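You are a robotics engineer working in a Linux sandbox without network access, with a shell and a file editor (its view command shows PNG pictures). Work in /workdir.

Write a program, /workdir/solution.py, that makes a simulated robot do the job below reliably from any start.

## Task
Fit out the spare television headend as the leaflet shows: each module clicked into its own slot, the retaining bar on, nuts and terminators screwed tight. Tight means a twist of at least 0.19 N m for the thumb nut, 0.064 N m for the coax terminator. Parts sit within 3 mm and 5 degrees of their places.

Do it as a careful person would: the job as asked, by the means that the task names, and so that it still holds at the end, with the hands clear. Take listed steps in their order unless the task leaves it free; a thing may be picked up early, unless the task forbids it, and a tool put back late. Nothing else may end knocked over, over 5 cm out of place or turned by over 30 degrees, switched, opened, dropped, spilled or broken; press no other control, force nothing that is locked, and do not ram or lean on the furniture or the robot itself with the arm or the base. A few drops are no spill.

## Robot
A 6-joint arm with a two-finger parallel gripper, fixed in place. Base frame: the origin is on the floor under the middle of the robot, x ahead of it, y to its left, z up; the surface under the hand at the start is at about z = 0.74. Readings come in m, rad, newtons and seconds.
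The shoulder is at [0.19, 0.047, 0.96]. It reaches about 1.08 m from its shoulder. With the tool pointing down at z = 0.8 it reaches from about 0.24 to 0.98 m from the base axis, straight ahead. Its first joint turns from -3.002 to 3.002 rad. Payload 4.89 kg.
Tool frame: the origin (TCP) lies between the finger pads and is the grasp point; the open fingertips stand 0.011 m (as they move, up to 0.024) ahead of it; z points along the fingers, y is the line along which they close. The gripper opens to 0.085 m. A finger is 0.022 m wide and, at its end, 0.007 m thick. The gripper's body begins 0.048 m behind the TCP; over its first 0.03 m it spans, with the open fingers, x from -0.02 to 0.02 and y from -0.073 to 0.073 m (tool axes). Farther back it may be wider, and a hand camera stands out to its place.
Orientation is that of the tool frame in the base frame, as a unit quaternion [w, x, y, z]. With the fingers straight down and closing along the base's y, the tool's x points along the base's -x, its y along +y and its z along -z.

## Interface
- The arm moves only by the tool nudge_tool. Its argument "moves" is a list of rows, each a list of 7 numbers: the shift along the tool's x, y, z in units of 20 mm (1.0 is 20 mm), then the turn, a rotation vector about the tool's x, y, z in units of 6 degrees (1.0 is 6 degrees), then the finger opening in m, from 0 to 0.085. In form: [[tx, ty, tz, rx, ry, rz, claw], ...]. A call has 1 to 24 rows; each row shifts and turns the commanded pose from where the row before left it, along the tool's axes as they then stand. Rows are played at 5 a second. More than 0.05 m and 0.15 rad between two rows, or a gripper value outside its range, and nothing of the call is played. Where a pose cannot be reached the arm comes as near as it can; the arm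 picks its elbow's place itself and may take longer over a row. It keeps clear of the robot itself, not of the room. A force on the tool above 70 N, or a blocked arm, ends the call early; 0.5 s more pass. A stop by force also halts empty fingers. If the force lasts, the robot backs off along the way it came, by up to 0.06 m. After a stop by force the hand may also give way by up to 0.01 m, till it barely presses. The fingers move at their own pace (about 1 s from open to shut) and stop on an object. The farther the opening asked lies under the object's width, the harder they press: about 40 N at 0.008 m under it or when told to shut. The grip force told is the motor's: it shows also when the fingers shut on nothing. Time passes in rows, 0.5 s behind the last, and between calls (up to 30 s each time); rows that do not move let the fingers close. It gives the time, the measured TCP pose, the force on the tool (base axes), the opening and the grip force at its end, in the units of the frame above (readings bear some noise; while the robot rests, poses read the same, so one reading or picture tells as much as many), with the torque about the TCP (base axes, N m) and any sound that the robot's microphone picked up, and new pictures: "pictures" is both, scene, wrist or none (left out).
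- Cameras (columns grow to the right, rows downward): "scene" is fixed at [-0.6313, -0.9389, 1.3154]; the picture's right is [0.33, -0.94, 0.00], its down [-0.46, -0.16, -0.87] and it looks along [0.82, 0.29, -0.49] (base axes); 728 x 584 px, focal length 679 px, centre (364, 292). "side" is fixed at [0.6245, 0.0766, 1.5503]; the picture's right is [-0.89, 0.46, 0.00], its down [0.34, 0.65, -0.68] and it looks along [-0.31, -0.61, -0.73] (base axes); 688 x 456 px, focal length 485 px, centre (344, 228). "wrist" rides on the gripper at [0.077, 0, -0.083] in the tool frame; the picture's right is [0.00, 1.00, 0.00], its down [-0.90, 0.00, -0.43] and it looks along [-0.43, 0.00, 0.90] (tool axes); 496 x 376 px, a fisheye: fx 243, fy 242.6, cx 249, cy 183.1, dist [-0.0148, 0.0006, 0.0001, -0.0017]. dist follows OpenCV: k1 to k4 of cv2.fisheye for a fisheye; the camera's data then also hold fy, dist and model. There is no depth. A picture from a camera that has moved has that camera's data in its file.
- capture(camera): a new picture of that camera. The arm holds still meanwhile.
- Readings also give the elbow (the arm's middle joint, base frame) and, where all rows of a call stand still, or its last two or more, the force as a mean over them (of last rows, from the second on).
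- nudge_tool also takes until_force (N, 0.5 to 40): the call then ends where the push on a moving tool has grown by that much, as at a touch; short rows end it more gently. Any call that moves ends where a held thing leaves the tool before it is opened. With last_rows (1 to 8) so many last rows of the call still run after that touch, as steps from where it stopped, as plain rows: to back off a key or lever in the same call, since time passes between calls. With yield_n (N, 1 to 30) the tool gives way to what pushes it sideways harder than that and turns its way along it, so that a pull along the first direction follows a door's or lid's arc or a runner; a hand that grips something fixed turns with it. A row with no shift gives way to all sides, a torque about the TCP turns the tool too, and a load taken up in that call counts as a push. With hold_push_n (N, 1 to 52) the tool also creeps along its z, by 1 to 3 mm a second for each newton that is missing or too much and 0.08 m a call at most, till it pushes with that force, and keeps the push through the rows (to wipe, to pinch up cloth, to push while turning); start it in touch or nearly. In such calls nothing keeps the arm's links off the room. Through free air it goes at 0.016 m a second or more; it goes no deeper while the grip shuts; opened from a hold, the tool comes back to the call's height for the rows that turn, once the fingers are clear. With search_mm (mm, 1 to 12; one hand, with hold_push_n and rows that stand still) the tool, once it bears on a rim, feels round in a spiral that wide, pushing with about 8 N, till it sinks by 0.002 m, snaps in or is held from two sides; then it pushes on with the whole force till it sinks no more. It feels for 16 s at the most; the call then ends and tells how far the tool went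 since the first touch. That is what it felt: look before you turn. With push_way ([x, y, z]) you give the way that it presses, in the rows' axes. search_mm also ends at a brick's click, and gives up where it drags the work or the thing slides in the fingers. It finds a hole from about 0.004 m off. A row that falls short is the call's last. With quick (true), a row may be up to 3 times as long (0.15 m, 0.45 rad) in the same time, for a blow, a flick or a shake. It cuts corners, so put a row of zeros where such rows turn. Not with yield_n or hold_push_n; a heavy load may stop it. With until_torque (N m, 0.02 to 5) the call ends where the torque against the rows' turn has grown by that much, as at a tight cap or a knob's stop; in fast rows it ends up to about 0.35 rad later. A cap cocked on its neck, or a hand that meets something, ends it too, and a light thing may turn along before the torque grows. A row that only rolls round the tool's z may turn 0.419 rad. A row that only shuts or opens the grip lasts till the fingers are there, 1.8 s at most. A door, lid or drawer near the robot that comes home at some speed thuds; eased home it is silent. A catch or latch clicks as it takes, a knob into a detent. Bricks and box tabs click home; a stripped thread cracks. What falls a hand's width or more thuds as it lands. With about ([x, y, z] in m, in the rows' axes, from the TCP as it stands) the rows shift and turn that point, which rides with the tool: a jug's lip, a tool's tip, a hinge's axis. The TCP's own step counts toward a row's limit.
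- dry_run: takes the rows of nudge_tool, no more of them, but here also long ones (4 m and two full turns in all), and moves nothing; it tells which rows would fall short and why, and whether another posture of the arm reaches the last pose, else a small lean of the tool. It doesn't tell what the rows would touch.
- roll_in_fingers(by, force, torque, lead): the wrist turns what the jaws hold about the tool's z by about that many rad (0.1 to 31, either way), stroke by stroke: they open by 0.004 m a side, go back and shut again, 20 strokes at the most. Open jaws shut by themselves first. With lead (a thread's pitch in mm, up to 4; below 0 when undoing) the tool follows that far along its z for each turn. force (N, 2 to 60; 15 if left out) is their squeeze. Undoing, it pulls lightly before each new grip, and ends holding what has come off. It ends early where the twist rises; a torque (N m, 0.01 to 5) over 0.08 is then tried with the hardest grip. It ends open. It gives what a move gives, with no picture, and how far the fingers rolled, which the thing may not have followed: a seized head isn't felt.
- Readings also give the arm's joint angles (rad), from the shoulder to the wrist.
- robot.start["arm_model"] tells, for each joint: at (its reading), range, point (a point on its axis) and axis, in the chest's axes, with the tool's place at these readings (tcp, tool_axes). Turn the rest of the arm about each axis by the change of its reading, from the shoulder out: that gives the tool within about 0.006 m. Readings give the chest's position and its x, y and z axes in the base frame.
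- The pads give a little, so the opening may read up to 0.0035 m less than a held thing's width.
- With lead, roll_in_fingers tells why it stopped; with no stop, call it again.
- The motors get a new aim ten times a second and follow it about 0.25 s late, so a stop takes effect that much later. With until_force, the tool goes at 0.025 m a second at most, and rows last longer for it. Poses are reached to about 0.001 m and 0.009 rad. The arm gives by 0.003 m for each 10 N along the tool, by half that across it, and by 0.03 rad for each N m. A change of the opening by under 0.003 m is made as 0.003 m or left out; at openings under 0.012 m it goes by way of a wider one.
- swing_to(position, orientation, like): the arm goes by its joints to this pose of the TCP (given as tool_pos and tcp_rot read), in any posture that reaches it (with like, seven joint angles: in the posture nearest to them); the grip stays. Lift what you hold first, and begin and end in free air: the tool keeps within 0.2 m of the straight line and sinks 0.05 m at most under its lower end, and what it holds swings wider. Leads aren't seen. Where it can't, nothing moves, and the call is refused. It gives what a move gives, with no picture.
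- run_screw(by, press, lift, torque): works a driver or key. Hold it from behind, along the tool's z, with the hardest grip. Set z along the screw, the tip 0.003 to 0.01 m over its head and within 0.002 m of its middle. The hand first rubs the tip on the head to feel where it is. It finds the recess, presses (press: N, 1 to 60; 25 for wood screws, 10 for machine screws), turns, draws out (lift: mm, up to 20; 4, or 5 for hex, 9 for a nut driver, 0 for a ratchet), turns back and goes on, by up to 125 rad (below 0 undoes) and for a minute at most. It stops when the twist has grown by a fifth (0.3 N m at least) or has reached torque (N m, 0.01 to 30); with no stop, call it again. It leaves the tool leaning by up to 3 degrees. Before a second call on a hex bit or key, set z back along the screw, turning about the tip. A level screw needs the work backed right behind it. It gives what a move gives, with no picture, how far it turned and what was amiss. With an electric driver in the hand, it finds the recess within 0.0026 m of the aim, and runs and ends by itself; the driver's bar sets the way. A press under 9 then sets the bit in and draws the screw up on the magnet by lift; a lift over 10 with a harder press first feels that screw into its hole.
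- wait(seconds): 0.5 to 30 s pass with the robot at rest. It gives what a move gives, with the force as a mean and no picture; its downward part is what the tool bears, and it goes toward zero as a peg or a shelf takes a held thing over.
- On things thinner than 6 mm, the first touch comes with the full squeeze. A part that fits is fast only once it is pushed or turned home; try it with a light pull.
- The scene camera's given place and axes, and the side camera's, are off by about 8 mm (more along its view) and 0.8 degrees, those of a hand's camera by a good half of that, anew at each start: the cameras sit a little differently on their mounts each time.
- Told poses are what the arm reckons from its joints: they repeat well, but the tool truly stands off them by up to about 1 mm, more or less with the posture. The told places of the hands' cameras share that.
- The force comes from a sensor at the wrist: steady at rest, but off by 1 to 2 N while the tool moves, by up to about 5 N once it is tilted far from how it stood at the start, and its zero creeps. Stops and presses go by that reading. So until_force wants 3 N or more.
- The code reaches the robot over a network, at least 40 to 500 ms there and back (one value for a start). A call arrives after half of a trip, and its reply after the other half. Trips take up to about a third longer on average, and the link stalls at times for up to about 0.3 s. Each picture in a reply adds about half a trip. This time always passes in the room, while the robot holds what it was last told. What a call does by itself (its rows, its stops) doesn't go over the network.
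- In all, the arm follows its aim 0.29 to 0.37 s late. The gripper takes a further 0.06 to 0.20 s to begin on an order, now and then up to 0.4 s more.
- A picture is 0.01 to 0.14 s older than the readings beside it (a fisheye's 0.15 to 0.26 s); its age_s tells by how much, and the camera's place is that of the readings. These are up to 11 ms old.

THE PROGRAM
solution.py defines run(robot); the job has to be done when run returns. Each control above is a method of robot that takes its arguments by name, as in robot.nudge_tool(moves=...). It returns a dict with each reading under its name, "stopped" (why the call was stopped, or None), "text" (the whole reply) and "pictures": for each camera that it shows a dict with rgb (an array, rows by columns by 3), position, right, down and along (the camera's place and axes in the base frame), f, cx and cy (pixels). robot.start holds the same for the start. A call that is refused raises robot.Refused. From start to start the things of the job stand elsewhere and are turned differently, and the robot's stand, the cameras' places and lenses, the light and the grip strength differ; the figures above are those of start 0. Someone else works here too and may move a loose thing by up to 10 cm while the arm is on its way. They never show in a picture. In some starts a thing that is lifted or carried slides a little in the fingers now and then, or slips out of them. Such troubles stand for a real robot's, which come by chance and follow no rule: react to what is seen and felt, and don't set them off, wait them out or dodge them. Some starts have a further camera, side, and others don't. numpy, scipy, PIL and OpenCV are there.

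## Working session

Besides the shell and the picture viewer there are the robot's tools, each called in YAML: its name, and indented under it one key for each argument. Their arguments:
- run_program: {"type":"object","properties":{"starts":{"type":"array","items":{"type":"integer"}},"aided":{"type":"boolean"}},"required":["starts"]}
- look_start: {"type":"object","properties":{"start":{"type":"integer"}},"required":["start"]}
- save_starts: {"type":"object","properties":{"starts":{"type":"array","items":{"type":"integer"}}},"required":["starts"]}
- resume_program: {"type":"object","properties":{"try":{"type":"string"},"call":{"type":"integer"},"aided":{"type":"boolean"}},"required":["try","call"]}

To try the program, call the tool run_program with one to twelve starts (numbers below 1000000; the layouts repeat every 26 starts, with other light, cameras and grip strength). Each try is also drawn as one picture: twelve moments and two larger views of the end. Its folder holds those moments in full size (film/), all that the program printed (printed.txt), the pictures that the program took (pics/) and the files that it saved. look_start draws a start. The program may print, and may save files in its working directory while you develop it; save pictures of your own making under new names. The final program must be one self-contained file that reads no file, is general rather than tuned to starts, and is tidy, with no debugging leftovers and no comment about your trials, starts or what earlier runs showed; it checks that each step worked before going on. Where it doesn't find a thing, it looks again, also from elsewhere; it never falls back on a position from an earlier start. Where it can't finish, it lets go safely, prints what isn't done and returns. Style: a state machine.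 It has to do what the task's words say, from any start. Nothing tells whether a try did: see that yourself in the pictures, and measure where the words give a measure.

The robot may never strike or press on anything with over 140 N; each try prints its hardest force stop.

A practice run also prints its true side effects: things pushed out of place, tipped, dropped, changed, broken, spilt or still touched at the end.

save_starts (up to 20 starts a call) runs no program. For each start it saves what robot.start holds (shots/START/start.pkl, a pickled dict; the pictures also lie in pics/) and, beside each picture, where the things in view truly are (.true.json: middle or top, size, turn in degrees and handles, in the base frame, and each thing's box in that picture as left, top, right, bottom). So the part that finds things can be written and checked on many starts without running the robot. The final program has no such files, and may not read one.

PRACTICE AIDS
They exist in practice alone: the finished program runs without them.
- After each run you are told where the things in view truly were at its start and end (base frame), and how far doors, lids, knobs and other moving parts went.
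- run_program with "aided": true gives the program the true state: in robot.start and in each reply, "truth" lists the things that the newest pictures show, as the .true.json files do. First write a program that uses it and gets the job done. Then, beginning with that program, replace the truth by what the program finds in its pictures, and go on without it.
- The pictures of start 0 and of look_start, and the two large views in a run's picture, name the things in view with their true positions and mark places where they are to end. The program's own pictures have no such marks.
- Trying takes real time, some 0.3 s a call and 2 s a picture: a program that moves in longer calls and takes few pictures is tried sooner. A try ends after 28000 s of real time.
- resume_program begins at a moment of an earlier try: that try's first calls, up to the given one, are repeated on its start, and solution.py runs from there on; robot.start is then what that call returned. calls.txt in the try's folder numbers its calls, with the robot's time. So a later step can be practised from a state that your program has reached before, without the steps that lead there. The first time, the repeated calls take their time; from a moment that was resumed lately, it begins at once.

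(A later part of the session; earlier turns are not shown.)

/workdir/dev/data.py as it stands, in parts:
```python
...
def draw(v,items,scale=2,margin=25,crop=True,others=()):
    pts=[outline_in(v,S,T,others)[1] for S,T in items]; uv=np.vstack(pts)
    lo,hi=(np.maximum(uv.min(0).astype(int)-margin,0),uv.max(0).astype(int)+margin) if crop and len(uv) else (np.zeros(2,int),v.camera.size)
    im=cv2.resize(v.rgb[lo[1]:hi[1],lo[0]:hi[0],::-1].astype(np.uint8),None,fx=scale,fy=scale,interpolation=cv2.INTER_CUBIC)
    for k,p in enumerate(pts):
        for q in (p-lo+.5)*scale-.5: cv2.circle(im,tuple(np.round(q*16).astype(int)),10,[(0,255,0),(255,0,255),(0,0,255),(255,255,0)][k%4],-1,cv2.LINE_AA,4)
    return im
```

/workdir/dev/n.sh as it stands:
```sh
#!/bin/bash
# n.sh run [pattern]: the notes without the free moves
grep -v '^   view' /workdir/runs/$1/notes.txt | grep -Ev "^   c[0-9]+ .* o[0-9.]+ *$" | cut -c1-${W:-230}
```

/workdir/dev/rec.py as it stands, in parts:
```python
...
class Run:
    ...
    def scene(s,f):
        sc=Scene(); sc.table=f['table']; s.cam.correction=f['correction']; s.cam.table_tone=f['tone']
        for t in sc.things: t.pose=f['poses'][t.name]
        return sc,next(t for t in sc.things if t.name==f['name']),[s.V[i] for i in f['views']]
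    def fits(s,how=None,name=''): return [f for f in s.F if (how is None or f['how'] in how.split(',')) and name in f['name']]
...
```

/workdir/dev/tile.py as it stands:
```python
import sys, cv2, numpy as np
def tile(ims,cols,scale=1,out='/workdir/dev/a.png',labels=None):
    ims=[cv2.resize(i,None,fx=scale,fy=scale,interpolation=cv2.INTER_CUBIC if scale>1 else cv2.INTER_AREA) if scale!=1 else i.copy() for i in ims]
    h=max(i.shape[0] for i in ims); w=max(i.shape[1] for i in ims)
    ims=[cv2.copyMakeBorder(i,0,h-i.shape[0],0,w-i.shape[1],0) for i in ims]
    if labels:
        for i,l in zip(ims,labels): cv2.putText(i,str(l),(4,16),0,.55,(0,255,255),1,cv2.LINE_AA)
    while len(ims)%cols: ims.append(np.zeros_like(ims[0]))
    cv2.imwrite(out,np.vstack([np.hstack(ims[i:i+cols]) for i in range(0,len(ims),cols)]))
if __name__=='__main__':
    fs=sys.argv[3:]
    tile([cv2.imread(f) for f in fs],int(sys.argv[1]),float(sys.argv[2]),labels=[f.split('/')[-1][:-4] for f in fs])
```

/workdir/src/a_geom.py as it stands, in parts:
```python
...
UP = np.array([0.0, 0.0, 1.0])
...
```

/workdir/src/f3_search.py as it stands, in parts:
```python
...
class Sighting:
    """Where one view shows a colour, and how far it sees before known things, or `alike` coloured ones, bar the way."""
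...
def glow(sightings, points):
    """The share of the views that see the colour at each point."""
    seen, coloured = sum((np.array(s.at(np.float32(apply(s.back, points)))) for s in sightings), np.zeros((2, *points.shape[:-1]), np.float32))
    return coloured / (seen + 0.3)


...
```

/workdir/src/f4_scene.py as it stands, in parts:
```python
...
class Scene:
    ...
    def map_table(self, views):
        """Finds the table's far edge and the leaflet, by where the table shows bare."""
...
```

run_program:
  starts: [26,27,28,29,30,31,32,33,34,35]
  aided: true

```text
start 26: the program ran to its end; ended at 1663 s after 476 calls; force stops 0; side effects: none; picture: runs/015_start26/film.png
truly, at the start (base frame, m): retaining bar middle [0.315, -0.905, 0.747], turned 55.0 degrees; power module middle [0.368, -0.724, 0.763], turned 132.0 degrees; fan module middle [-0.075, -0.927, 0.758], turned 84.0 degrees; channel card middle [0.62, -0.392, 0.799], turned -120.0 degrees; channel card middle [0.501, -0.377, 0.799], turned -120.0 degrees; channel card middle [0.642, -0.352, 0.799], turned -120.0 degrees; channel card middle [0.57, -0.257, 0.799], turned -120.0 degrees; channel card middle [0.597, -0.432, 0.799], turned -120.0 degrees; channel card middle [0.547, -0.297, 0.799], turned -120.0 degrees; blank filler middle [0.306, -0.443, 0.752], turned 125.0 degrees; thumb nut middle [0.032, -0.697, 0.748], turned -93.0 degrees; thumb nut middle [0.087, -0.821, 0.748], turned 84.0 degrees; coax terminator middle [0.02, -0.869, 0.747], turned -56.0 degrees; coax terminator middle [0.05, -0.611, 0.747], turned -128.0 degrees; headend chassis middle [0.332, -0.615, 0.799], turned -135.0 degrees
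truly, at the end (base frame, m): retaining bar middle [0.32, -0.566, 0.843], turned 45.0 degrees; power module middle [0.427, -0.517, 0.806], turned -135.0 degrees; fan module middle [0.268, -0.677, 0.806], turned -135.0 degrees; channel card middle [0.401, -0.544, 0.805], turned -135.0 degrees; channel card middle [0.383, -0.562, 0.805], turned -135.0 degrees; channel card middle [0.364, -0.58, 0.805], turned -135.0 degrees; channel card middle [0.346, -0.599, 0.805], turned -135.0 degrees; channel card middle [0.328, -0.618, 0.805], turned -135.0 degrees; channel card middle [0.309, -0.636, 0.805], turned -135.0 degrees; blank filler middle [0.291, -0.654, 0.809], turned -135.0 degrees; thumb nut middle [0.425, -0.46, 0.858], turned -169.0 degrees; thumb nut middle [0.213, -0.672, 0.858], turned 11.0 degrees; coax terminator middle [0.297, -0.544, 0.75], turned -180.0 degrees; coax terminator middle [0.05, -0.611, 0.747], turned -128.0 degrees
orange card: the fingers met something
right thumb nut: it did not come tight
front terminator: row 1 steps farther than a row can; nothing moved
front terminator: row 1 steps farther than a row can; nothing moved
front terminator: row 1 steps farther than a row can; nothing moved
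front terminator: row 1 steps farther than a row can; nothing moved
front terminator: row 1 steps farther than a row can; nothing moved
front terminator: row 1 steps farther than a row can; nothing moved
front terminator: row 1 steps farther than a row can; nothing moved
front terminator: row 1 steps farther than a row can; nothing moved
front terminator: row 1 steps farther than a row can; nothing moved
front terminator: row 1 steps farther than a row can; nothing moved
front terminator: row 1 steps farther than a row can; nothing moved
Not done: front terminator, rear terminator

start 27: the program ran to its end; ended at 1529 s after 407 calls; force stops 0; side effects: none; picture: runs/015_start27/film.png
truly, at the start (base frame, m): retaining bar middle [0.299, -0.402, 0.747], turned 19.0 degrees; power module middle [0.337, -0.849, 0.763], turned 51.0 degrees; fan module middle [0.026, -0.868, 0.758], turned -68.0 degrees; channel card middle [0.606, -0.336, 0.799], turned -130.0 degrees; channel card middle [0.493, -0.3, 0.799], turned -130.0 degrees; channel card middle [0.636, -0.301, 0.799], turned -130.0 degrees; channel card middle [0.582, -0.195, 0.799], turned -130.0 degrees; channel card middle [0.577, -0.371, 0.799], turned -130.0 degrees; channel card middle [0.552, -0.23, 0.799], turned -130.0 degrees; blank filler middle [0.438, -0.206, 0.752], turned 139.0 degrees; thumb nut middle [0.065, -0.706, 0.748], turned -140.0 degrees; thumb nut middle [0.43, -0.703, 0.748], turned 132.0 degrees; coax terminator middle [0.125, -0.763, 0.747], turned -34.0 degrees; coax terminator middle [0.176, -0.58, 0.747], turned -21.0 degrees; card stand middle [0.581, -0.284, 0.758], turned -130.0 degrees
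truly, at the end (base frame, m): retaining bar middle [0.354, -0.531, 0.843], turned 45.0 degrees; power module middle [0.462, -0.482, 0.806], turned -135.0 degrees; fan module middle [0.303, -0.641, 0.806], turned -135.0 degrees; channel card middle [0.437, -0.508, 0.805], turned -135.0 degrees; channel card middle [0.418, -0.527, 0.805], turned -135.0 degrees; channel card middle [0.399, -0.545, 0.805], turned -135.0 degrees; channel card middle [0.382, -0.564, 0.805], turned -135.0 degrees; channel card middle [0.363, -0.582, 0.805], turned -135.0 degrees; channel card middle [0.344, -0.6, 0.805], turned -135.0 degrees; blank filler middle [0.326, -0.619, 0.809], turned -135.0 degrees; thumb nut middle [0.249, -0.636, 0.858], turned 158.0 degrees; thumb nut middle [0.46, -0.425, 0.858], turned 70.0 degrees; coax terminator middle [0.125, -0.763, 0.747], turned -34.0 degrees; coax terminator middle [-0.034, -0.643, 0.747], turned 30.0 degrees; module stand middle [0.207, -0.84, 0.758], turned -135.0 degrees; headend chassis middle [0.368, -0.58, 0.799], turned -135.0 degrees
power module: it did not click home
power module: it is not where it was
power module: it is not where it was
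white card: it is not where it was
blank filler: it is not where it was
front terminator: row 1 steps farther than a row can; nothing moved
front terminator: row 1 steps farther than a row can; nothing moved
front terminator: row 1 steps farther than a row can; nothing moved
front terminator: row 1 steps farther than a row can; nothing moved
front terminator: row 1 steps farther than a row can; nothing moved
front terminator: row 1 steps farther than a row can; nothing moved
front terminator: row 1 steps farther than a row can; nothing moved
front terminator: row 1 steps farther than a row can; nothing moved
front terminator: row 1 steps farther than a row can; nothing moved
front terminator: row 1 steps farther than a row can; nothing moved
front terminator: row 1 steps farther than a row can; nothing moved
Not done: front terminator, rear terminator

start 28: the program ran to its end; ended at 1409 s after 394 calls; force stops 0; side effects: none; picture: runs/015_start28/film.png
truly, at the start (base frame, m): retaining bar middle [0.557, -0.7, 0.747], turned 54.0 degrees; power module middle [0.157, -0.663, 0.763], turned 43.0 degrees; fan module middle [0.01, -0.761, 0.758], turned 34.0 degrees; channel card middle [0.686, -0.478, 0.799], turned -136.0 degrees; channel card middle [0.577, -0.431, 0.799], turned -136.0 degrees; channel card middle [0.719, -0.446, 0.799], turned -136.0 degrees; channel card middle [0.676, -0.335, 0.799], turned -136.0 degrees; channel card middle [0.653, -0.51, 0.799], turned -136.0 degrees; channel card middle [0.643, -0.367, 0.799], turned -136.0 degrees; blank filler middle [0.746, -0.264, 0.752], turned -110.0 degrees; thumb nut middle [0.509, -0.861, 0.748], turned 135.0 degrees; thumb nut middle [0.245, -0.61, 0.748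], turned -174.0 degrees; coax terminator middle [0.093, -0.92, 0.747], turned -163.0 degrees; coax terminator middle [0.35, -0.91, 0.747], turned -109.0 degrees; headend chassis middle [0.403, -0.615, 0.799], turned -135.0 degrees; module stand middle [0.242, -0.875, 0.758], turned -135.0 degrees
truly, at the end (base frame, m): retaining bar middle [0.39, -0.565, 0.843], turned 45.0 degrees; power module middle [0.498, -0.518, 0.806], turned -135.0 degrees; fan module middle [0.339, -0.677, 0.806], turned -135.0 degrees; channel card middle [0.472, -0.544, 0.805], turned -135.0 degrees; channel card middle [0.454, -0.563, 0.805], turned -135.0 degrees; channel card middle [0.435, -0.581, 0.805], turned -135.0 degrees; channel card middle [0.417, -0.599, 0.805], turned -135.0 degrees; channel card middle [0.398, -0.618, 0.805], turned -135.0 degrees; channel card middle [0.38, -0.636, 0.805], turned -135.0 degrees; blank filler middle [0.362, -0.654, 0.809], turned -135.0 degrees; thumb nut middle [0.496, -0.46, 0.858], turned 95.0 degrees; thumb nut middle [0.293, -0.692, 0.843], turned -83.0 degrees; coax terminator middle [0.093, -0.92, 0.747], turned -163.0 degrees; coax terminator middle [0.35, -0.91, 0.747], turned -109.0 degrees; headend chassis middle [0.403, -0.615, 0.799], turned -135.0 degrees; module stand middle [0.242, -0.875, 0.758], turned -135.0 degrees
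power module: it did not go into its slot
blue card: it is not where it was
white card: it is not where it was
purple card: it did not go into its slot
purple card: it did not go into its slot
purple card: it did not go into its slot
purple card: it did not go into its slot
right thumb nut: it did not come tight
right thumb nut: it is not where it was
right thumb nut: the hand cannot get at it
right thumb nut: the hand cannot get at it
right thumb nut: the hand cannot get at it
right thumb nut: the hand cannot get at it
right thumb nut: the hand cannot get at it
right thumb nut: the hand cannot get at it
Not done: right thumb nut, front terminator, rear terminator

start 29: the program ran to its end; ended at 1931 s after 504 calls; force stops 0; side effects: none; picture: runs/015_start29/film.png
truly, at the start (base frame, m): retaining bar middle [0.541, 0.534, 0.747], turned 154.0 degrees; power module middle [0.691, 0.008, 0.763], turned -179.0 degrees; fan module middle [0.555, 0.136, 0.758], turned -57.0 degrees; channel card middle [0.303, 0.777, 0.799], turned -30.0 degrees; channel card middle [0.288, 0.659, 0.799], turned -30.0 degrees; channel card middle [0.263, 0.8, 0.799], turned -30.0 degrees; channel card middle [0.169, 0.727, 0.799], turned -30.0 degrees; channel card middle [0.343, 0.754, 0.799], turned -30.0 degrees; channel card middle [0.209, 0.704, 0.799], turned -30.0 degrees; blank filler middle [0.198, 0.501, 0.752], turned 134.0 degrees; thumb nut middle [0.377, 0.372, 0.748], turned 160.0 degrees; thumb nut middle [0.615, 0.207, 0.748], turned 158.0 degrees; coax terminator middle [0.742, 0.384, 0.747], turned 134.0 degrees; coax terminator middle [0.472, 0.193, 0.747], turned -64.0 degrees; headend chassis middle [0.438, 0.438, 0.799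], turned -45.0 degrees; module stand middle [0.698, 0.278, 0.758], turned -45.0 degrees
truly, at the end (base frame, m): retaining bar middle [0.389, 0.424, 0.843], turned -45.0 degrees; power module middle [0.341, 0.533, 0.806], turned -45.0 degrees; fan module middle [0.5, 0.374, 0.806], turned -45.0 degrees; channel card middle [0.367, 0.507, 0.805], turned -45.0 degrees; channel card middle [0.386, 0.489, 0.805], turned -45.0 degrees; channel card middle [0.404, 0.47, 0.805], turned -45.0 degrees; channel card middle [0.422, 0.452, 0.805], turned -45.0 degrees; channel card middle [0.441, 0.434, 0.805], turned -45.0 degrees; channel card middle [0.459, 0.415, 0.805], turned -45.0 degrees; blank filler middle [0.478, 0.397, 0.809], turned -45.0 degrees; thumb nut middle [0.283, 0.531, 0.858], turned -138.0 degrees; thumb nut middle [0.495, 0.319, 0.858], turned 85.0 degrees; coax terminator middle [0.574, 0.339, 0.845], turned 79.0 degrees; coax terminator middle [0.544, 0.31, 0.845], turned -135.0 degrees; headend chassis middle [0.438, 0.438, 0.799], turned -45.0 degrees; leaflet middle [0.746, 0.656, 0.873], turned -38.0 degrees
power module: it is not where it was
fan module: it did not go into its slot
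left thumb nut: it did not come tight
The headend is fitted out.

start 30: the program ran to its end; ended at 673 s after 217 calls; force stops 0; side effects: none; picture: runs/015_start30/film.png
truly, at the start (base frame, m): retaining bar middle [0.652, -0.579, 0.747], turned 52.0 degrees; power module middle [0.429, -0.89, 0.763], turned -107.0 degrees; fan module middle [0.186, -0.997, 0.758], turned -124.0 degrees; channel card middle [0.652, -0.413, 0.799], turned -137.0 degrees; channel card middle [0.544, -0.363, 0.799], turned -137.0 degrees; channel card middle [0.686, -0.381, 0.799], turned -137.0 degrees; channel card middle [0.645, -0.269, 0.799], turned -137.0 degrees; channel card middle [0.619, -0.444, 0.799], turned -137.0 degrees; channel card middle [0.611, -0.301, 0.799], turned -137.0 degrees; blank filler middle [0.455, -0.321, 0.752], turned 140.0 degrees; thumb nut middle [0.231, -0.49, 0.748], turned -160.0 degrees; thumb nut middle [0.187, -0.813, 0.748], turned -69.0 degrees; coax terminator middle [0.05, -0.828, 0.747], turned 105.0 degrees; coax terminator middle [0.028, -0.875, 0.747], turned -170.0 degrees
truly, at the end (base frame, m): retaining bar middle [0.652, -0.579, 0.747], turned 52.0 degrees; power module middle [0.569, -0.517, 0.806], turned -135.0 degrees; fan module middle [0.186, -0.997, 0.758], turned -124.0 degrees; channel card middle [0.543, -0.544, 0.805], turned -135.0 degrees; channel card middle [0.524, -0.562, 0.805], turned -135.0 degrees; channel card middle [0.506, -0.581, 0.806], turned -135.0 degrees; channel card middle [0.487, -0.599, 0.806], turned -135.0 degrees; channel card middle [0.469, -0.617, 0.805], turned -135.0 degrees; channel card middle [0.484, -0.603, 0.87], turned 35.0 degrees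; blank filler middle [0.455, -0.321, 0.752], turned 140.0 degrees; thumb nut middle [0.231, -0.49, 0.748], turned -160.0 degrees; thumb nut middle [0.187, -0.813, 0.748], turned -69.0 degrees; coax terminator middle [0.05, -0.828, 0.747], turned 105.0 degrees; coax terminator middle [0.028, -0.875, 0.747], turned -170.0 degrees; headend chassis middle [0.474, -0.615, 0.799], turned -135.0 degrees; leaflet middle [0.774, -0.781, 0.873], turned -134.0 degrees
power module: it did not go into its slot
yellow card: there is no clear way
yellow card: there is no clear way
yellow card: it did not go into its slot
yellow card: it did not go into its slot
yellow card: it did not go into its slot
yellow card: it did not go into its slot
yellow card: it did not go into its slot
yellow card: it did not go into its slot
Not done: yellow card, blank filler, fan module, retaining bar, left thumb nut, right thumb nut, front terminator, rear terminator

start 31: the program ran to its end; ended at 650 s after 211 calls; force stops 3, the hardest at 80 N; side effects: he card yellow is still touched; picture: runs/015_start31/film.png
truly, at the start (base frame, m): retaining bar middle [0.528, -0.127, 0.747], turned 107.0 degrees; power module middle [0.662, -0.525, 0.763], turned -26.0 degrees; fan module middle [0.775, -0.705, 0.758], turned -154.0 degrees; channel card middle [0.779, 0.172, 0.799], turned -66.0 degrees; channel card middle [0.697, 0.086, 0.799], turned -66.0 degrees; channel card middle [0.76, 0.214, 0.799], turned -66.0 degrees; channel card middle [0.641, 0.212, 0.799], turned -66.0 degrees; channel card middle [0.797, 0.13, 0.799], turned -66.0 degrees; channel card middle [0.66, 0.17, 0.799], turned -66.0 degrees; blank filler middle [0.834, -0.104, 0.752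], turned 36.0 degrees; thumb nut middle [0.554, -0.512, 0.748], turned 39.0 degrees; thumb nut middle [0.598, -0.64, 0.748], turned 100.0 degrees; coax terminator middle [0.652, -0.716, 0.747], turned 91.0 degrees; coax terminator middle [0.606, -0.362, 0.747], turned 142.0 degrees
truly, at the end (base frame, m): retaining bar middle [0.528, -0.127, 0.747], turned 107.0 degrees; power module middle [0.718, -0.064, 0.806], turned -90.0 degrees; fan module middle [0.775, -0.705, 0.758], turned -154.0 degrees; channel card middle [0.718, -0.101, 0.805], turned -90.0 degrees; channel card middle [0.719, -0.127, 0.805], turned -90.0 degrees; channel card middle [0.719, -0.153, 0.805], turned -90.0 degrees; channel card middle [0.718, -0.179, 0.805], turned -90.0 degrees; channel card middle [0.719, -0.205, 0.806], turned -90.0 degrees; channel card middle [0.721, -0.235, 0.877], turned -90.0 degrees; blank filler middle [0.834, -0.104, 0.752], turned 36.0 degrees; thumb nut middle [0.554, -0.512, 0.748], turned 39.0 degrees; thumb nut middle [0.598, -0.64, 0.748], turned 100.0 degrees; coax terminator middle [0.652, -0.716, 0.747], turned 91.0 degrees; coax terminator middle [0.606, -0.362, 0.747], turned 142.0 degrees; headend chassis middle [0.72, -0.2, 0.799], turned -90.0 degrees; module stand middle [0.79, -0.497, 0.758], turned -90.0 degrees
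yellow card: there is no clear way
yellow card: there is no clear way
yellow card: it did not go into its slot
yellow card: it did not go into its slot
yellow card: it did not go into its slot
yellow card: it did not go into its slot
yellow card: it did not go into its slot
yellow card: it did not go into its slot
yellow card: the arm was stopped: stopped in row 7: the force on the tool passed its limit at 76 N (the readings are from after the stop); the commanded pose is now the measured one
yellow card: the arm was stopped: stopped in row 5: the force on the tool passed its limit at 80 N (the readings are from after the stop); the commanded pose is now the measured one
yellow card: the arm was stopped: stopped in row 3: the force on the tool passed its limit at 70 N (the readings are from after the stop); the commanded pose is now the measured one
Not done: yellow card, blank filler, fan module, retaining bar, left thumb nut, right thumb nut, front terminator, rear terminator

start 32: the program ran to its end; ended at 1883 s after 479 calls; force stops 0; side effects: none; picture: runs/015_start32/film.png
truly, at the start (base frame, m): retaining bar middle [0.258, -0.436, 0.747], turned -147.0 degrees; power module middle [-0.051, -0.955, 0.763], turned 88.0 degrees; fan module middle [0.491, -0.762, 0.758], turned 12.0 degrees; channel card middle [0.67, -0.507, 0.799], turned -144.0 degrees; channel card middle [0.568, -0.445, 0.799], turned -144.0 degrees; channel card middle [0.707, -0.48, 0.799], turned -144.0 degrees; channel card middle [0.68, -0.364, 0.799], turned -144.0 degrees; channel card middle [0.633, -0.534, 0.799], turned -144.0 degrees; channel card middle [0.643, -0.391, 0.799], turned -144.0 degrees; blank filler middle [0.637, -0.636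, 0.752], turned 125.0 degrees; thumb nut middle [0.053, -0.643, 0.748], turned -61.0 degrees; thumb nut middle [0.094, -0.848, 0.748], turned -129.0 degrees; coax terminator middle [0.151, -0.661, 0.747], turned 86.0 degrees; coax terminator middle [-0.001, -0.712, 0.747], turned 140.0 degrees; card stand middle [0.657, -0.451, 0.758], turned -144.0 degrees; headend chassis middle [0.368, -0.65, 0.799], turned -135.0 degrees
truly, at the end (base frame, m): retaining bar middle [0.355, -0.601, 0.843], turned 45.0 degrees; power module middle [0.463, -0.553, 0.806], turned -135.0 degrees; fan module middle [0.303, -0.712, 0.806], turned -135.0 degrees; channel card middle [0.437, -0.579, 0.805], turned -135.0 degrees; channel card middle [0.418, -0.597, 0.805], turned -135.0 degrees; channel card middle [0.4, -0.616, 0.805], turned -135.0 degrees; channel card middle [0.381, -0.634, 0.805], turned -135.0 degrees; channel card middle [0.363, -0.653, 0.805], turned -135.0 degrees; channel card middle [0.345, -0.671, 0.805], turned -135.0 degrees; blank filler middle [0.326, -0.689, 0.809], turned -135.0 degrees; thumb nut middle [0.249, -0.707, 0.858], turned -150.0 degrees; thumb nut middle [0.46, -0.495, 0.858], turned 71.0 degrees; coax terminator middle [0.151, -0.671, 0.747], turned 46.0 degrees; coax terminator middle [-0.001, -0.712, 0.747], turned 140.0 degrees; headend chassis middle [0.368, -0.65, 0.799], turned -135.0 degrees; module stand middle [0.207, -0.91, 0.758], turned -135.0 degrees
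yellow card: there is no clear way
yellow card: there is no clear way
yellow card: it did not go into its slot
yellow card: it did not go into its slot
left thumb nut: it did not come tight
left thumb nut: it is not where it was
left thumb nut: it slipped out of the fingers
right thumb nut: it is not where it was
front terminator: the fingers did not close on it
front terminator: the fingers did not close on it
front terminator: row 1 steps farther than a row can; nothing moved
front terminator: row 1 steps farther than a row can; nothing moved
front terminator: row 1 steps farther than a row can; nothing moved
front terminator: row 1 steps farther than a row can; nothing moved
front terminator: row 1 steps farther than a row can; nothing moved
front terminator: row 1 steps farther than a row can; nothing moved
front terminator: row 1 steps farther than a row can; nothing moved
front terminator: row 1 steps farther than a row can; nothing moved
front terminator: row 1 steps farther than a row can; nothing moved
Not done: front terminator, rear terminator

start 33: the program ran to its end; ended at 2250 s after 515 calls; force stops 0; side effects: none; picture: runs/015_start33/film.png
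truly, at the start (base frame, m): retaining bar middle [0.688, -0.577, 0.747], turned 55.0 degrees; power module middle [0.318, -0.463, 0.763], turned -158.0 degrees; fan module middle [0.202, -0.915, 0.758], turned 117.0 degrees; channel card middle [0.722, -0.308, 0.799], turned -148.0 degrees; channel card middle [0.625, -0.239, 0.799], turned -148.0 degrees; channel card middle [0.761, -0.284, 0.799], turned -148.0 degrees; channel card middle [0.743, -0.166, 0.799], turned -148.0 degrees; channel card middle [0.683, -0.332, 0.799], turned -148.0 degrees; channel card middle [0.703, -0.19, 0.799], turned -148.0 degrees; blank filler middle [0.576, -0.15, 0.752], turned -139.0 degrees; thumb nut middle [0.05, -0.696, 0.748], turned 25.0 degrees; thumb nut middle [0.295, -0.654, 0.748], turned 35.0 degrees; coax terminator middle [0.514, -0.666, 0.747], turned 164.0 degrees; coax terminator middle [0.496, -0.745, 0.747], turned 145.0 degrees; headend chassis middle [0.509, -0.509, 0.799], turned -135.0 degrees
truly, at the end (base frame, m): retaining bar middle [0.496, -0.46, 0.843], turned 45.0 degrees; power module middle [0.604, -0.411, 0.806], turned -135.0 degrees; fan module middle [0.445, -0.571, 0.806], turned -135.0 degrees; channel card middle [0.578, -0.438, 0.805], turned -135.0 degrees; channel card middle [0.56, -0.456, 0.805], turned -135.0 degrees; channel card middle [0.541, -0.475, 0.805], turned -135.0 degrees; channel card middle [0.523, -0.493, 0.805], turned -135.0 degrees; channel card middle [0.505, -0.511, 0.805], turned -135.0 degrees; channel card middle [0.486, -0.53, 0.805], turned -135.0 degrees; blank filler middle [0.468, -0.548, 0.809], turned -135.0 degrees; thumb nut middle [0.39, -0.566, 0.858], turned -124.0 degrees; thumb nut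 middle [0.602, -0.354, 0.858], turned -36.0 degrees; coax terminator middle [0.41, -0.645, 0.845], turned 62.0 degrees; coax terminator middle [0.38, -0.615, 0.845], turned -65.0 degrees; headend chassis middle [0.509, -0.509, 0.799], turned -135.0 degrees; leaflet middle [0.706, -0.813, 0.873], turned -141.0 degrees
rear terminator: the fingers did not close on it
rear terminator: it is not where it was
rear terminator: it did not come tight
The headend is fitted out.

start 34: the program ran to its end; ended at 2348 s after 637 calls; force stops 0; side effects: none; picture: runs/015_start34/film.png
truly, at the start (base frame, m): retaining bar middle [0.407, 0.308, 0.747], turned -102.0 degrees; power module middle [0.82, 0.346, 0.763], turned 112.0 degrees; fan module middle [0.572, -0.107, 0.758], turned -61.0 degrees; channel card middle [0.648, 0.643, 0.799], turned -83.0 degrees; channel card middle [0.544, 0.584, 0.799], turned -83.0 degrees; channel card middle [0.642, 0.689, 0.799], turned -83.0 degrees; channel card middle [0.527, 0.721, 0.799], turned -83.0 degrees; channel card middle [0.653, 0.597, 0.799], turned -83.0 degrees; channel card middle [0.533, 0.675, 0.799], turned -83.0 degrees; blank filler middle [0.442, 0.532, 0.752], turned 44.0 degrees; thumb nut middle [0.583, 0.083, 0.748], turned -103.0 degrees; thumb nut middle [0.868, 0.217, 0.748], turned -13.0 degrees; coax terminator middle [0.921, -0.012, 0.747], turned -23.0 degrees; coax terminator middle [0.686, -0.053, 0.747], turned -151.0 degrees
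truly, at the end (base frame, m): retaining bar middle [0.626, 0.376, 0.843], turned -90.0 degrees; power module middle [0.668, 0.486, 0.806], turned -90.0 degrees; fan module middle [0.668, 0.261, 0.806], turned -90.0 degrees; channel card middle [0.669, 0.449, 0.805], turned -90.0 degrees; channel card middle [0.668, 0.423, 0.805], turned -90.0 degrees; channel card middle [0.668, 0.397, 0.805], turned -90.0 degrees; channel card middle [0.668, 0.371, 0.805], turned -90.0 degrees; channel card middle [0.668, 0.345, 0.805], turned -90.0 degrees; channel card middle [0.668, 0.319, 0.805], turned -90.0 degrees; blank filler middle [0.668, 0.293, 0.809], turned -90.0 degrees; thumb nut middle [0.626, 0.226, 0.858], turned 117.0 degrees; thumb nut middle [0.626, 0.525, 0.858], turned 53.0 degrees; coax terminator middle [0.696, 0.184, 0.845], turned 178.0 degrees; coax terminator middle [0.654, 0.184, 0.845], turned 68.0 degrees; headend chassis middle [0.67, 0.35, 0.799], turned -90.0 degrees; module stand middle [0.74, 0.052, 0.758], turned -90.0 degrees
retaining bar: it did not go over the studs
left thumb nut: it did not come tight
right thumb nut: it did not come tight
The headend is fitted out.

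start 35: the program ran to its end; ended at 2098 s after 548 calls; force stops 0; side effects: none; picture: runs/015_start35/film.png
truly, at the start (base frame, m): retaining bar middle [0.355, 0.388, 0.747], turned 114.0 degrees; power module middle [0.738, 0.121, 0.763], turned -30.0 degrees; fan module middle [0.483, -0.16, 0.758], turned -175.0 degrees; channel card middle [0.733, 0.562, 0.799], turned -91.0 degrees; channel card middle [0.623, 0.517, 0.799], turned -91.0 degrees; channel card middle [0.734, 0.608, 0.799], turned -91.0 degrees; channel card middle [0.624, 0.655, 0.799], turned -91.0 degrees; channel card middle [0.733, 0.516, 0.799], turned -91.0 degrees; channel card middle [0.624, 0.609, 0.799], turned -91.0 degrees; blank filler middle [0.359, 0.462, 0.761], turned 18.0 degrees; thumb nut middle [0.583, -0.188, 0.748], turned 111.0 degrees; thumb nut middle [0.455, 0.135, 0.748], turned 164.0 degrees; coax terminator middle [0.754, -0.013, 0.747], turned -63.0 degrees; coax terminator middle [0.277, -0.065, 0.747], turned -107.0 degrees
truly, at the end (base frame, m): retaining bar middle [0.526, 0.276, 0.843], turned 90.0 degrees; power module middle [0.568, 0.386, 0.806], turned -90.0 degrees; fan module middle [0.568, 0.161, 0.806], turned -90.0 degrees; channel card middle [0.568, 0.349, 0.805], turned -90.0 degrees; channel card middle [0.568, 0.323, 0.805], turned -90.0 degrees; channel card middle [0.568, 0.297, 0.805], turned -90.0 degrees; channel card middle [0.568, 0.271, 0.805], turned -90.0 degrees; channel card middle [0.568, 0.245, 0.805], turned -90.0 degrees; channel card middle [0.568, 0.219, 0.805], turned -90.0 degrees; blank filler middle [0.568, 0.193, 0.809], turned -90.0 degrees; thumb nut middle [0.526, 0.126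, 0.858], turned 0.0 degrees; thumb nut middle [0.526, 0.425, 0.858], turned -120.0 degrees; coax terminator middle [0.554, 0.084, 0.845], turned 121.0 degrees; coax terminator middle [0.596, 0.084, 0.845], turned 136.0 degrees; headend chassis middle [0.57, 0.25, 0.799], turned -90.0 degrees; leaflet middle [0.924, 0.154, 0.873], turned -91.0 degrees
blank filler: it did not go into its slot
blank filler: it did not go into its slot
blank filler: it did not go into its slot
blank filler: it did not go into its slot
blank filler: it did not go into its slot
The headend is fitted out.
```

```bash
cd /workdir; for s in 26 27 32; do echo == $s; grep -v '^   view' runs/015_start$s/notes.txt | grep -B9 -m1 'steps farther' | cut -c1-200; done; tail -n1 runs/015_start3[345]/notes.txt
```

```text
== 26
  held front terminator 0.65 at[384,-212,336] tilt0 slid[0.6,0.0,0.8][-0.0,0.3,-0.0] TRUE[-1.2,-0.9,0.6] cpu178
  held front terminator 0.70 at[383,-212,336] tilt4 slid[-0.4,-0.0,0.6][0.0,4.2,-0.0] TRUE[-1.5,-1.5,1.0] cpu178
> put_down front terminator t1628 w2295
   c413 t1629.0 n23 p[-78.9,-718.2,1093.4] d[-3.2,-11.8,240.5] r[1,0,1] F[-1.0,-0.4,-0.2] o0.0139 {'until_force': 4}  {'out of reach, approached as far as the arm can': "row 2 (row 2: the arm would me
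   c414 t1630.0 n22 p[-79.0,-718.2,1093.4] d[-4.3,-15.5,319.2] r[2,0,1] F[-0.9,-0.7,0.0] o0.0139 {'until_force': 4}  {'out of reach, approached as far as the arm can': "row 1 (row 1: the arm would mee
   c415 t1633.8 n15 p[-79.0,-718.2,1093.4] d[-4.3,-15.5,337.2] r[2,0,1] F[-1.1,-0.7,-0.1] o0.0139 {'until_force': 3}  
   c416 t1635.1 n1 p[-79.0,-718.2,1093.4] d[-4.3,-15.5,337.2] r[2,0,1] F[-1.1,-0.7,-0.0] o0.0326   {'heard': 'thud'}
   c417 t1637.5 n8 p[-57.0,-681.3,1134.8] d[-3.6,-15.5,336.4] r[2,0,1] F[-1.0,-1.7,-0.2] o0.0326   
> inspect front terminator t1638 w2309
!! front terminator: row 1 steps farther than a row can; nothing moved
== 27
  held front terminator 0.95 at[329,-239,34] tilt90 slid[-1.0,-0.1,-1.4][0.0,4.6,0.0] TRUE[-1.9,-1.0,-1.9] cpu179
> put_down front terminator t1497 w2138
   c351 t1499.2 n7 p[-34.5,-643.4,778.1] d[0.7,-0.2,0.4] r[1,2,-2] F[-0.3,-0.1,-0.0] o0.02 {'until_force': 4}  
   c352 t1501.2 n15 p[-34.7,-643.9,772.3] d[0.5,-0.7,12.6] r[1,2,-2] F[-0.5,-0.3,0.3] o0.02 {'until_force': 3} stopped in row 6: the force on the tool changed by as much as was asked; the commanded po
   c353 t1502.7 n1 p[-34.8,-643.9,772.3] d[-0.1,0.0,0.0] r[0,0,0] F[-0.4,-0.1,0.1] o0.0385   
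   c354 t1505.1 n8 p[-34.3,-643.1,832.3] d[0.1,0.7,0.0] r[0,0,0] F[-0.8,-0.4,-0.7] o0.0385   
> inspect front terminator t1505 w2147
   c355 t1507.4 n11 p[-42.5,-640.4,825.2] d[30.7,-0.7,6.7] r[-96,330,393] F[-0.3,0.1,0.1] o0.0385   {'out of reach, approached as far as the arm can': "row 3 (row 3: the arm would meet the robot's bod
   c356 t1509.0 n1 p[-42.5,-640.4,825.2] d[15.4,-0.4,3.4] r[-48,165,197] F[-0.3,0.2,0.4] o0.0851   
!! front terminator: row 1 steps farther than a row can; nothing moved
== 32
> grasp front terminator t1849 w2541
   c420 t1851.3 n2 p[116.8,-642.7,817.7] d[0.5,-7.7,17.4] r[124,-54,-109] F[-1.7,0.2,-0.3] o0.0327   
   c421 t1855.2 n14 p[138.4,-663.8,784.6] d[-0.4,-6.3,16.1] r[125,-56,-108] F[-1.5,0.4,-0.1] o0.0327 {'until_force': 6}  
   c422 t1856.9 n1 p[138.4,-663.8,784.6] d[-0.4,-6.3,16.1] r[125,-56,-108] F[-1.6,0.4,-0.2] o0.0057   
   c423 t1858.5 n1 p[138.4,-663.8,784.6] d[-0.4,-6.3,16.1] r[125,-56,-108] F[-1.5,0.4,-0.2] o0.0336   
!! front terminator: the fingers did not close on it
> back_off front terminator t1858 w2548
   c424 t1862.4 n9 p[106.1,-647.9,843.4] d[-1.5,-10.0,16.4] r[124,-53,-107] F[-0.8,0.2,-0.1] o0.0336 {'until_force': 25}  
> inspect front terminator t1862 w2550
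!! front terminator: row 1 steps farther than a row can; nothing moved
==> runs/015_start33/notes.txt <==
> finish chassis t2249 w3176

==> runs/015_start34/notes.txt <==
> finish chassis t2348 w3672

==> runs/015_start35/notes.txt <==
> finish chassis t2098 w3076
```

```bash
cd /workdir; W=170 dev/n.sh 015_start31 | sed -n '/^> inspect yellow/,$p' | sed 's/ cpu.*//; s/ stopped in row.*/ STOP/' | head -64
```

```text
> inspect yellow card t509 w748
  follow yellow card 0.75 at[-368,-60,58] tilt3 moved 3.3 TRUE[-0.2,2.5,0.3]
  level yellow card 1.00 at[-370,-60,59] tilt0 moved 0.0 TRUE[-0.1,0.8,-0.5]
> plan yellow card t521 w762
  plan cost 0.08 stops 0 grasp 34 w36 lift 0.025
> approach yellow card t521 w762
  confirm yellow card 0.71 at[-369,-60,59] tilt1 moved 1.5 TRUE[-0.3,1.7,-0.3]
  level yellow card 1.00 at[-370,-60,59] tilt0 moved 0.0 TRUE[-0.1,0.9,-0.5]
> grasp yellow card t526 w767
   c161 t531.2 n14 p[673.1,175.5,856.0] d[-0.3,0.6,0.1] r[0,0,1] F[-0.4,-0.2,-0.1] o0.054 {'until_force': 6}  
> lift yellow card t533 w772
   c163 t534.7 n6 p[673.1,175.6,881.2] d[-0.3,0.7,0.3] r[0,0,1] F[-0.3,0.0,-1.5] o0.036 {'until_force': 15}  
> carry yellow card t535 w774
!! yellow card: there is no clear way
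> back_off yellow card t535 w774
   c164 t536.9 n3 p[673.6,175.0,900.9] d[0.2,0.1,0.0] r[0,0,1] F[-0.2,-0.1,-2.2] o0.036 {'until_force': 25}  
> plan_again yellow card t537 w777
> carry yellow card t537 w777
!! yellow card: there is no clear way
> back_off yellow card t537 w778
   c165 t539.5 n3 p[673.3,175.5,921.7] d[-0.1,0.6,0.8] r[0,0,1] F[-0.1,-0.3,-2.0] o0.036 {'until_force': 25}  
> plan_again yellow card t540 w781
> carry yellow card t540 w781
  held yellow card 0.46 at[32,-1,182] tilt0 slid[-1.1,0.0,-0.6][-0.1,-0.6,0.0] TRUE[0.6,17.9,2.7]
  held yellow card 0.42 at[26,-1,183] tilt9 slid[-4.2,0.1,-0.8][-0.0,9.2,0.0] TRUE[0.6,11.4,1.9]
  sight chassis 0.80 at[0,0,59] tilt0 moved 0.6 TRUE[0.1,0.3,-0.7]
> insert yellow card t544 w788
   c168 t548.1 n11 p[732.0,-229.6,957.0] d[-0.3,-0.1,14.1] r[0,5,-1] F[-0.3,-0.4,0.1] o0.036 {'until_force': 6} STOP
!! yellow card: it did not go into its slot
> back_off yellow card t548 w792
   c169 t549.7 n3 p[732.6,-230.3,978.7] d[0.2,0.5,0.2] r[1,-2,6] F[-0.3,-0.1,-2.0] o0.036 {'until_force': 25}  
> plan_again yellow card t550 w794
> carry yellow card t550 w794
  held yellow card 0.44 at[31,-2,181] tilt0 slid[-0.0,0.0,0.2][-0.0,0.1,0.0] TRUE[1.1,18.3,3.5]
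  held yellow card 0.43 at[31,-2,145] tilt18 slid[16.5,-0.1,40.1][0.1,-18.1,-0.1] TRUE[1.2,18.7,40.0]
  sight chassis 0.75 at[0,0,59] tilt0 moved 0.8 TRUE[-0.2,0.5,-0.7]
> insert yellow card t552 w798
   c172 t555.3 n11 p[732.7,-229.3,956.8] d[0.1,0.4,13.8] r[5,-5,5] F[0.0,-0.5,0.4] o0.036 {'until_force': 6} STOP
!! yellow card: it did not go into its slot
> back_off yellow card t555 w801
   c173 t556.9 n3 p[732.8,-229.1,978.0] d[0.5,0.6,0.1] r[-4,3,-6] F[-0.1,-0.2,-2.2] o0.036 {'until_force': 25}  
> plan_again yellow card t557 w804
> carry yellow card t557 w815
  held yellow card 0.48 at[31,-2,181] tilt0 slid[-0.1,0.0,0.1][-0.0,-0.0,-0.0] TRUE[0.8,18.1,3.3]
  held yellow card 0.48 at[22,-2,178] tilt18 slid[-9.0,-0.2,6.1][0.1,18.5,0.0] TRUE[1.1,9.0,6.9]
  sight chassis 0.76 at[0,0,59] tilt0 moved 0.8 TRUE[0.0,0.3,-0.7]
> insert yellow card t568 w825
   c176 t571.2 n11 p[732.4,-231.2,956.9] d[0.1,-0.2,13.7] r[-1,1,-3] F[-0.5,-0.4,0.3] o0.036 {'until_force': 6} STOP
!! yellow card: it did not go into its slot
> back_off yellow card t571 w829
   c177 t572.8 n3 p[731.9,-228.9,977.7] d[-0.4,0.8,-0.3] r[-5,0,2] F[-0.4,-0.3,-2.2] o0.036 {'until_force': 25}  
> plan_again yellow card t573 w831
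> carry yellow card t573 w831
  held yellow card 0.46 at[31,-2,181] tilt0 slid[0.1,0.0,-0.1][-0.0,0.1,-0.0] TRUE[0.4,19.0,3.5]
  held yellow card 0.42 at[15,-2,190] tilt16 slid[-0.6,0.2,-7.7][-0.1,16.3,-0.0] TRUE[0.2,3.9,-5.7]
  sight chassis 0.76 at[0,0,59] tilt0 moved 0.7 TRUE[0.1,0.6,-0.7]
> insert yellow card t575 w834
   c180 t578.5 n11 p[732.4,-228.0,956.8] d[0.2,0.3,13.7] r[-1,-1,-2] F[-0.7,0.0,0.4] o0.036 {'until_force': 6} STOP
!! yellow card: it did not go into its slot
> back_off yellow card t578 w838
   c181 t580.1 n3 p[732.3,-229.2,978.6] d[-0.0,0.3,0.4] r[0,5,3] F[-0.3,-0.2,-2.0] o0.036 {'until_force': 25}  
> plan_again yellow card t580 w840
> carry yellow card t580 w850
  held yellow card 0.48 at[31,-2,182] tilt0 slid[0.2,0.0,0.0][-0.0,-0.1,-0.0] TRUE[0.1,18.2,3.0]
```

```bash
cd /workdir; for s in 30 31 32; do echo == $s; grep -E "stand|plan cost" runs/015_start$s/notes.txt | sed 's/ cpu.*//' | head -14; done; grep -h -m1 'out of reach' runs/015_start{26,27,32}/notes.txt | cut -c1-700; grep -c 'out of reach' runs/015_start*/notes.txt
```

```text
== 30
  find card stand 0.49 at[855,114,18] tilt0
  find module stand 0.93 at[297,69,17] tilt0 TRUE[-1.0,-1.6,0.9]
  follow card stand 0.42 at[856,110,18] tilt0 moved 4.3
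  find card stand 0.43 at[856,110,18] tilt0 moved 4.5
  plan cost 1.19 stops 0 grasp 18 w36 lift 0.045
  plan cost 0.12 stops 0 grasp 34 w36 lift 0.025
  plan cost 0.11 stops 0 grasp 34 w36 lift 0.025
  plan cost 0.12 stops 0 grasp 34 w36 lift 0.025
  plan cost 0.12 stops 0 grasp 34 w36 lift 0.025
  plan cost 0.10 stops 0 grasp 34 w36 lift 0.025
  plan cost 0.11 stops 0 grasp 34 w36 lift 0.025
== 31
  find card stand 0.51 at[836,86,18] tilt0
  find module stand 0.91 at[297,69,18] tilt0 TRUE[0.8,0.2,-0.3]
  follow card stand 0.45 at[837,90,18] tilt0 moved 4.1
  find card stand 0.46 at[837,100,18] tilt0 moved 13.8
  plan cost 0.45 stops 0 grasp 51 w36 lift 0.025
  plan cost 0.09 stops 0 grasp 34 w36 lift 0.025
  plan cost 0.08 stops 0 grasp 34 w36 lift 0.025
  plan cost 0.09 stops 0 grasp 34 w36 lift 0.025
  plan cost 0.08 stops 0 grasp 34 w36 lift 0.025
  plan cost 0.07 stops 0 grasp 34 w36 lift 0.025
  plan cost 0.08 stops 0 grasp 34 w36 lift 0.025
== 32
  find card stand 0.50 at[-837,98,18] tilt0
  find module stand 0.94 at[297,70,18] tilt0 TRUE[0.5,-2.3,-0.8]
  follow card stand 0.27 at[-837,103,18] tilt0 moved 5.0
  find card stand 0.35 at[-872,249,18] tilt0 moved 350.7
  plan cost 1.22 stops 1 grasp 22 w72 lift 0.025
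  plan cost 0.54 stops 0 grasp 17 w36 lift 0.025
  plan cost 0.11 stops 0 grasp 34 w36 lift 0.025
  plan cost 0.10 stops 0 grasp 34 w36 lift 0.025
  plan cost 0.11 stops 0 grasp 34 w36 lift 0.025
  plan cost 0.11 stops 0 grasp 34 w36 lift 0.025
  plan cost 0.10 stops 0 grasp 34 w36 lift 0.025
  plan cost 0.10 stops 0 grasp 34 w36 lift 0.025
  plan cost 1.84 stops 1 grasp 20 w36 lift 0.125
  plan cost 0.85 stops 0 grasp 17 w36 lift 0.025
   c320 t988.0 n15 p[23.2,-679.2,835.2] d[21.1,-1.0,9.2] r[18,23,36] F[-0.9,0.6,-0.4] o0.0847   {'out of reach, approached as far as the arm can': "row 11 (row 11: the arm would meet the robot's body; short by 0.007 m and 0.017 rad)"}
   c355 t1507.4 n11 p[-42.5,-640.4,825.2] d[30.7,-0.7,6.7] r[-96,330,393] F[-0.3,0.1,0.1] o0.0385   {'out of reach, approached as far as the arm can': "row 3 (row 3: the arm would meet the robot's body; short by 0.005 m and 0.087 rad)"}
   c376 t1527.0 n9 p[19.3,-583.7,820.0] d[7.7,-13.9,0.6] r[-35,101,13] F[0.4,-0.7,0.5] o0.0852   {'out of reach, approached as far as the arm can': "row 5 (row 5: the arm would meet the robot's body; short by 0.009 m and 0.07 rad)"}
runs/015_start26/notes.txt:4
runs/015_start27/notes.txt:11
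runs/015_start28/notes.txt:1
runs/015_start29/notes.txt:0
runs/015_start30/notes.txt:0
runs/015_start31/notes.txt:0
runs/015_start32/notes.txt:10
runs/015_start33/notes.txt:1
runs/015_start34/notes.txt:0
runs/015_start35/notes.txt:0
```

```bash
cd /workdir/dev; OMP_NUM_THREADS=1 python - <<'E'
from rec import *
ims=[];lab=[]
for run in ('015_start31','015_start30','015_start32'):
  R=Run(run); F=R.fits('confirm','yellow')[:1]+R.fits('held','yellow')[:1]
  for f in F:
    sc,t,vs=R.scene(f)
    ims+=[draw(vs[0],[(t.shape,f['pose']),(sc.card_stand.shape,sc.card_stand.pose)],1,600)]; lab.append(f"{run[-2:]} {f['how']} {f['merit']:.2f} v{f['views'][0]}")
tile(ims,2,1,labels=lab)
E
```

```text
(no output)
```

View /workdir/dev/a.png

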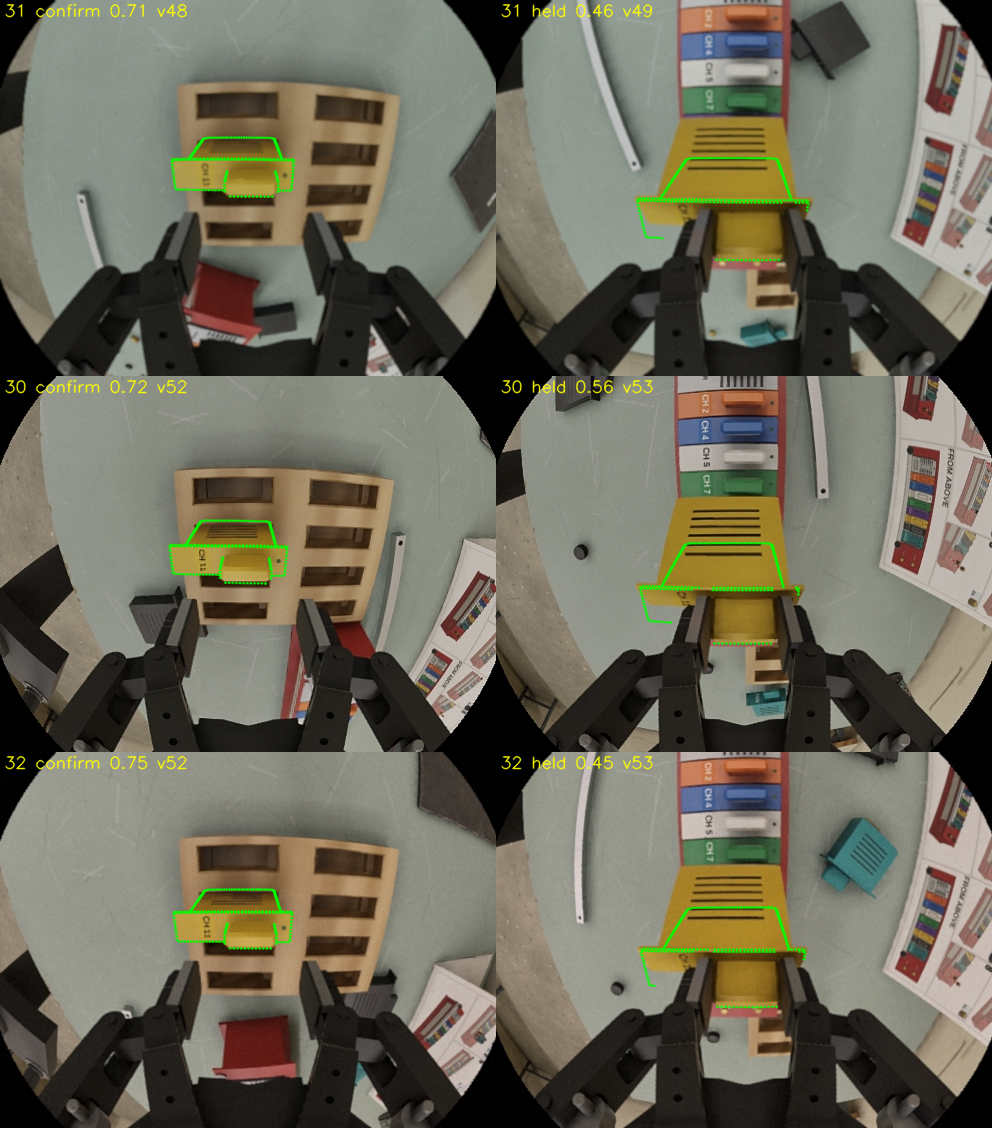

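```bash
cd /workdir; for s in 26 27 28 29 30 31 32 33 34 35; do echo "$s $(grep -E "card stand|pocket" runs/015_start$s/notes.txt | sed 's/ cpu.*//; s/card stand//; s/ tilt.*//; s/pocket \(.\)[a-z]* card \([0-9.]*\).*/\1\2/' | head -10 | tr -d '\n')"; done; cd dev; OMP_NUM_THREADS=1 python - <<'E'
from rec import *
ims=[]
for run in ('015_start31','015_start30','015_start32'):
    R=Run(run); f=R.fits('footprint')[0]
    sc,t,vs=R.scene(f); sc.map_table(vs)
    f=R.fits('find','card stand')[0]; vs=[R.V[i] for i in f['views']]; R.cam.correction=f['correction']
    g=glow([Sighting(v,'wood') for v in vs],sc.floor+0.018*UP)
    ims.append(np.uint8(np.dstack([g,g,sc.top*.5])*255)[::-1])
tile(ims,3,1)
E
```

```text
26   find  0.59 at[-369,-12,18]  o0.83  b0.73  w0.84  g0.74  p0.77  y0.78  follow  0.80 at[-369,-13,17]
27   find  0.56 at[-359,-58,18]  o0.85  b0.76  w0.87  g0.75  p0.76  y0.84  follow  0.80 at[-359,-58,18]  follow  0.70 at[-359,-58,17]  find  0.74 at[-359,-58,18]
28   find  0.51 at[836,84,18]  follow  0.37 at[838,85,18]  find  0.44 at[838,-5,18]  follow  0.40 at[838,83,18]  find  0.45 at[837,186,18]
29   find  0.60 at[-343,87,18]  o0.86  b0.72  w0.70  g0.73  p0.79  y0.82  follow  0.76 at[-344,86,17]
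30   find  0.49 at[855,114,18]  follow  0.42 at[856,110,18]  find  0.43 at[856,110,18]
31   find  0.51 at[836,86,18]  follow  0.45 at[837,90,18]  find  0.46 at[837,100,18]
32   find  0.50 at[-837,98,18]  follow  0.27 at[-837,103,18]  find  0.35 at[-872,249,18]
33   find  0.53 at[-327,-38,18]  o0.83  b0.77  w0.83  g0.79  p0.78  y0.80  follow  0.83 at[-327,-38,17]
34   find  0.59 at[-309,-78,17]  o0.84  b0.76  w0.83  g0.79  p0.76  y0.82  follow  0.78 at[-309,-78,17]
35   find  0.60 at[-335,110,18]  o0.78  b0.75  w0.79  g0.77  p0.73  y0.77  follow  0.87 at[-336,110,17]
  footprint leaflet 0.93 at[5,375,131] tilt0 cpu3
  footprint leaflet 0.97 at[-95,330,131] tilt0 cpu6
  footprint leaflet 0.93 at[-15,374,131] tilt0 cpu10
```

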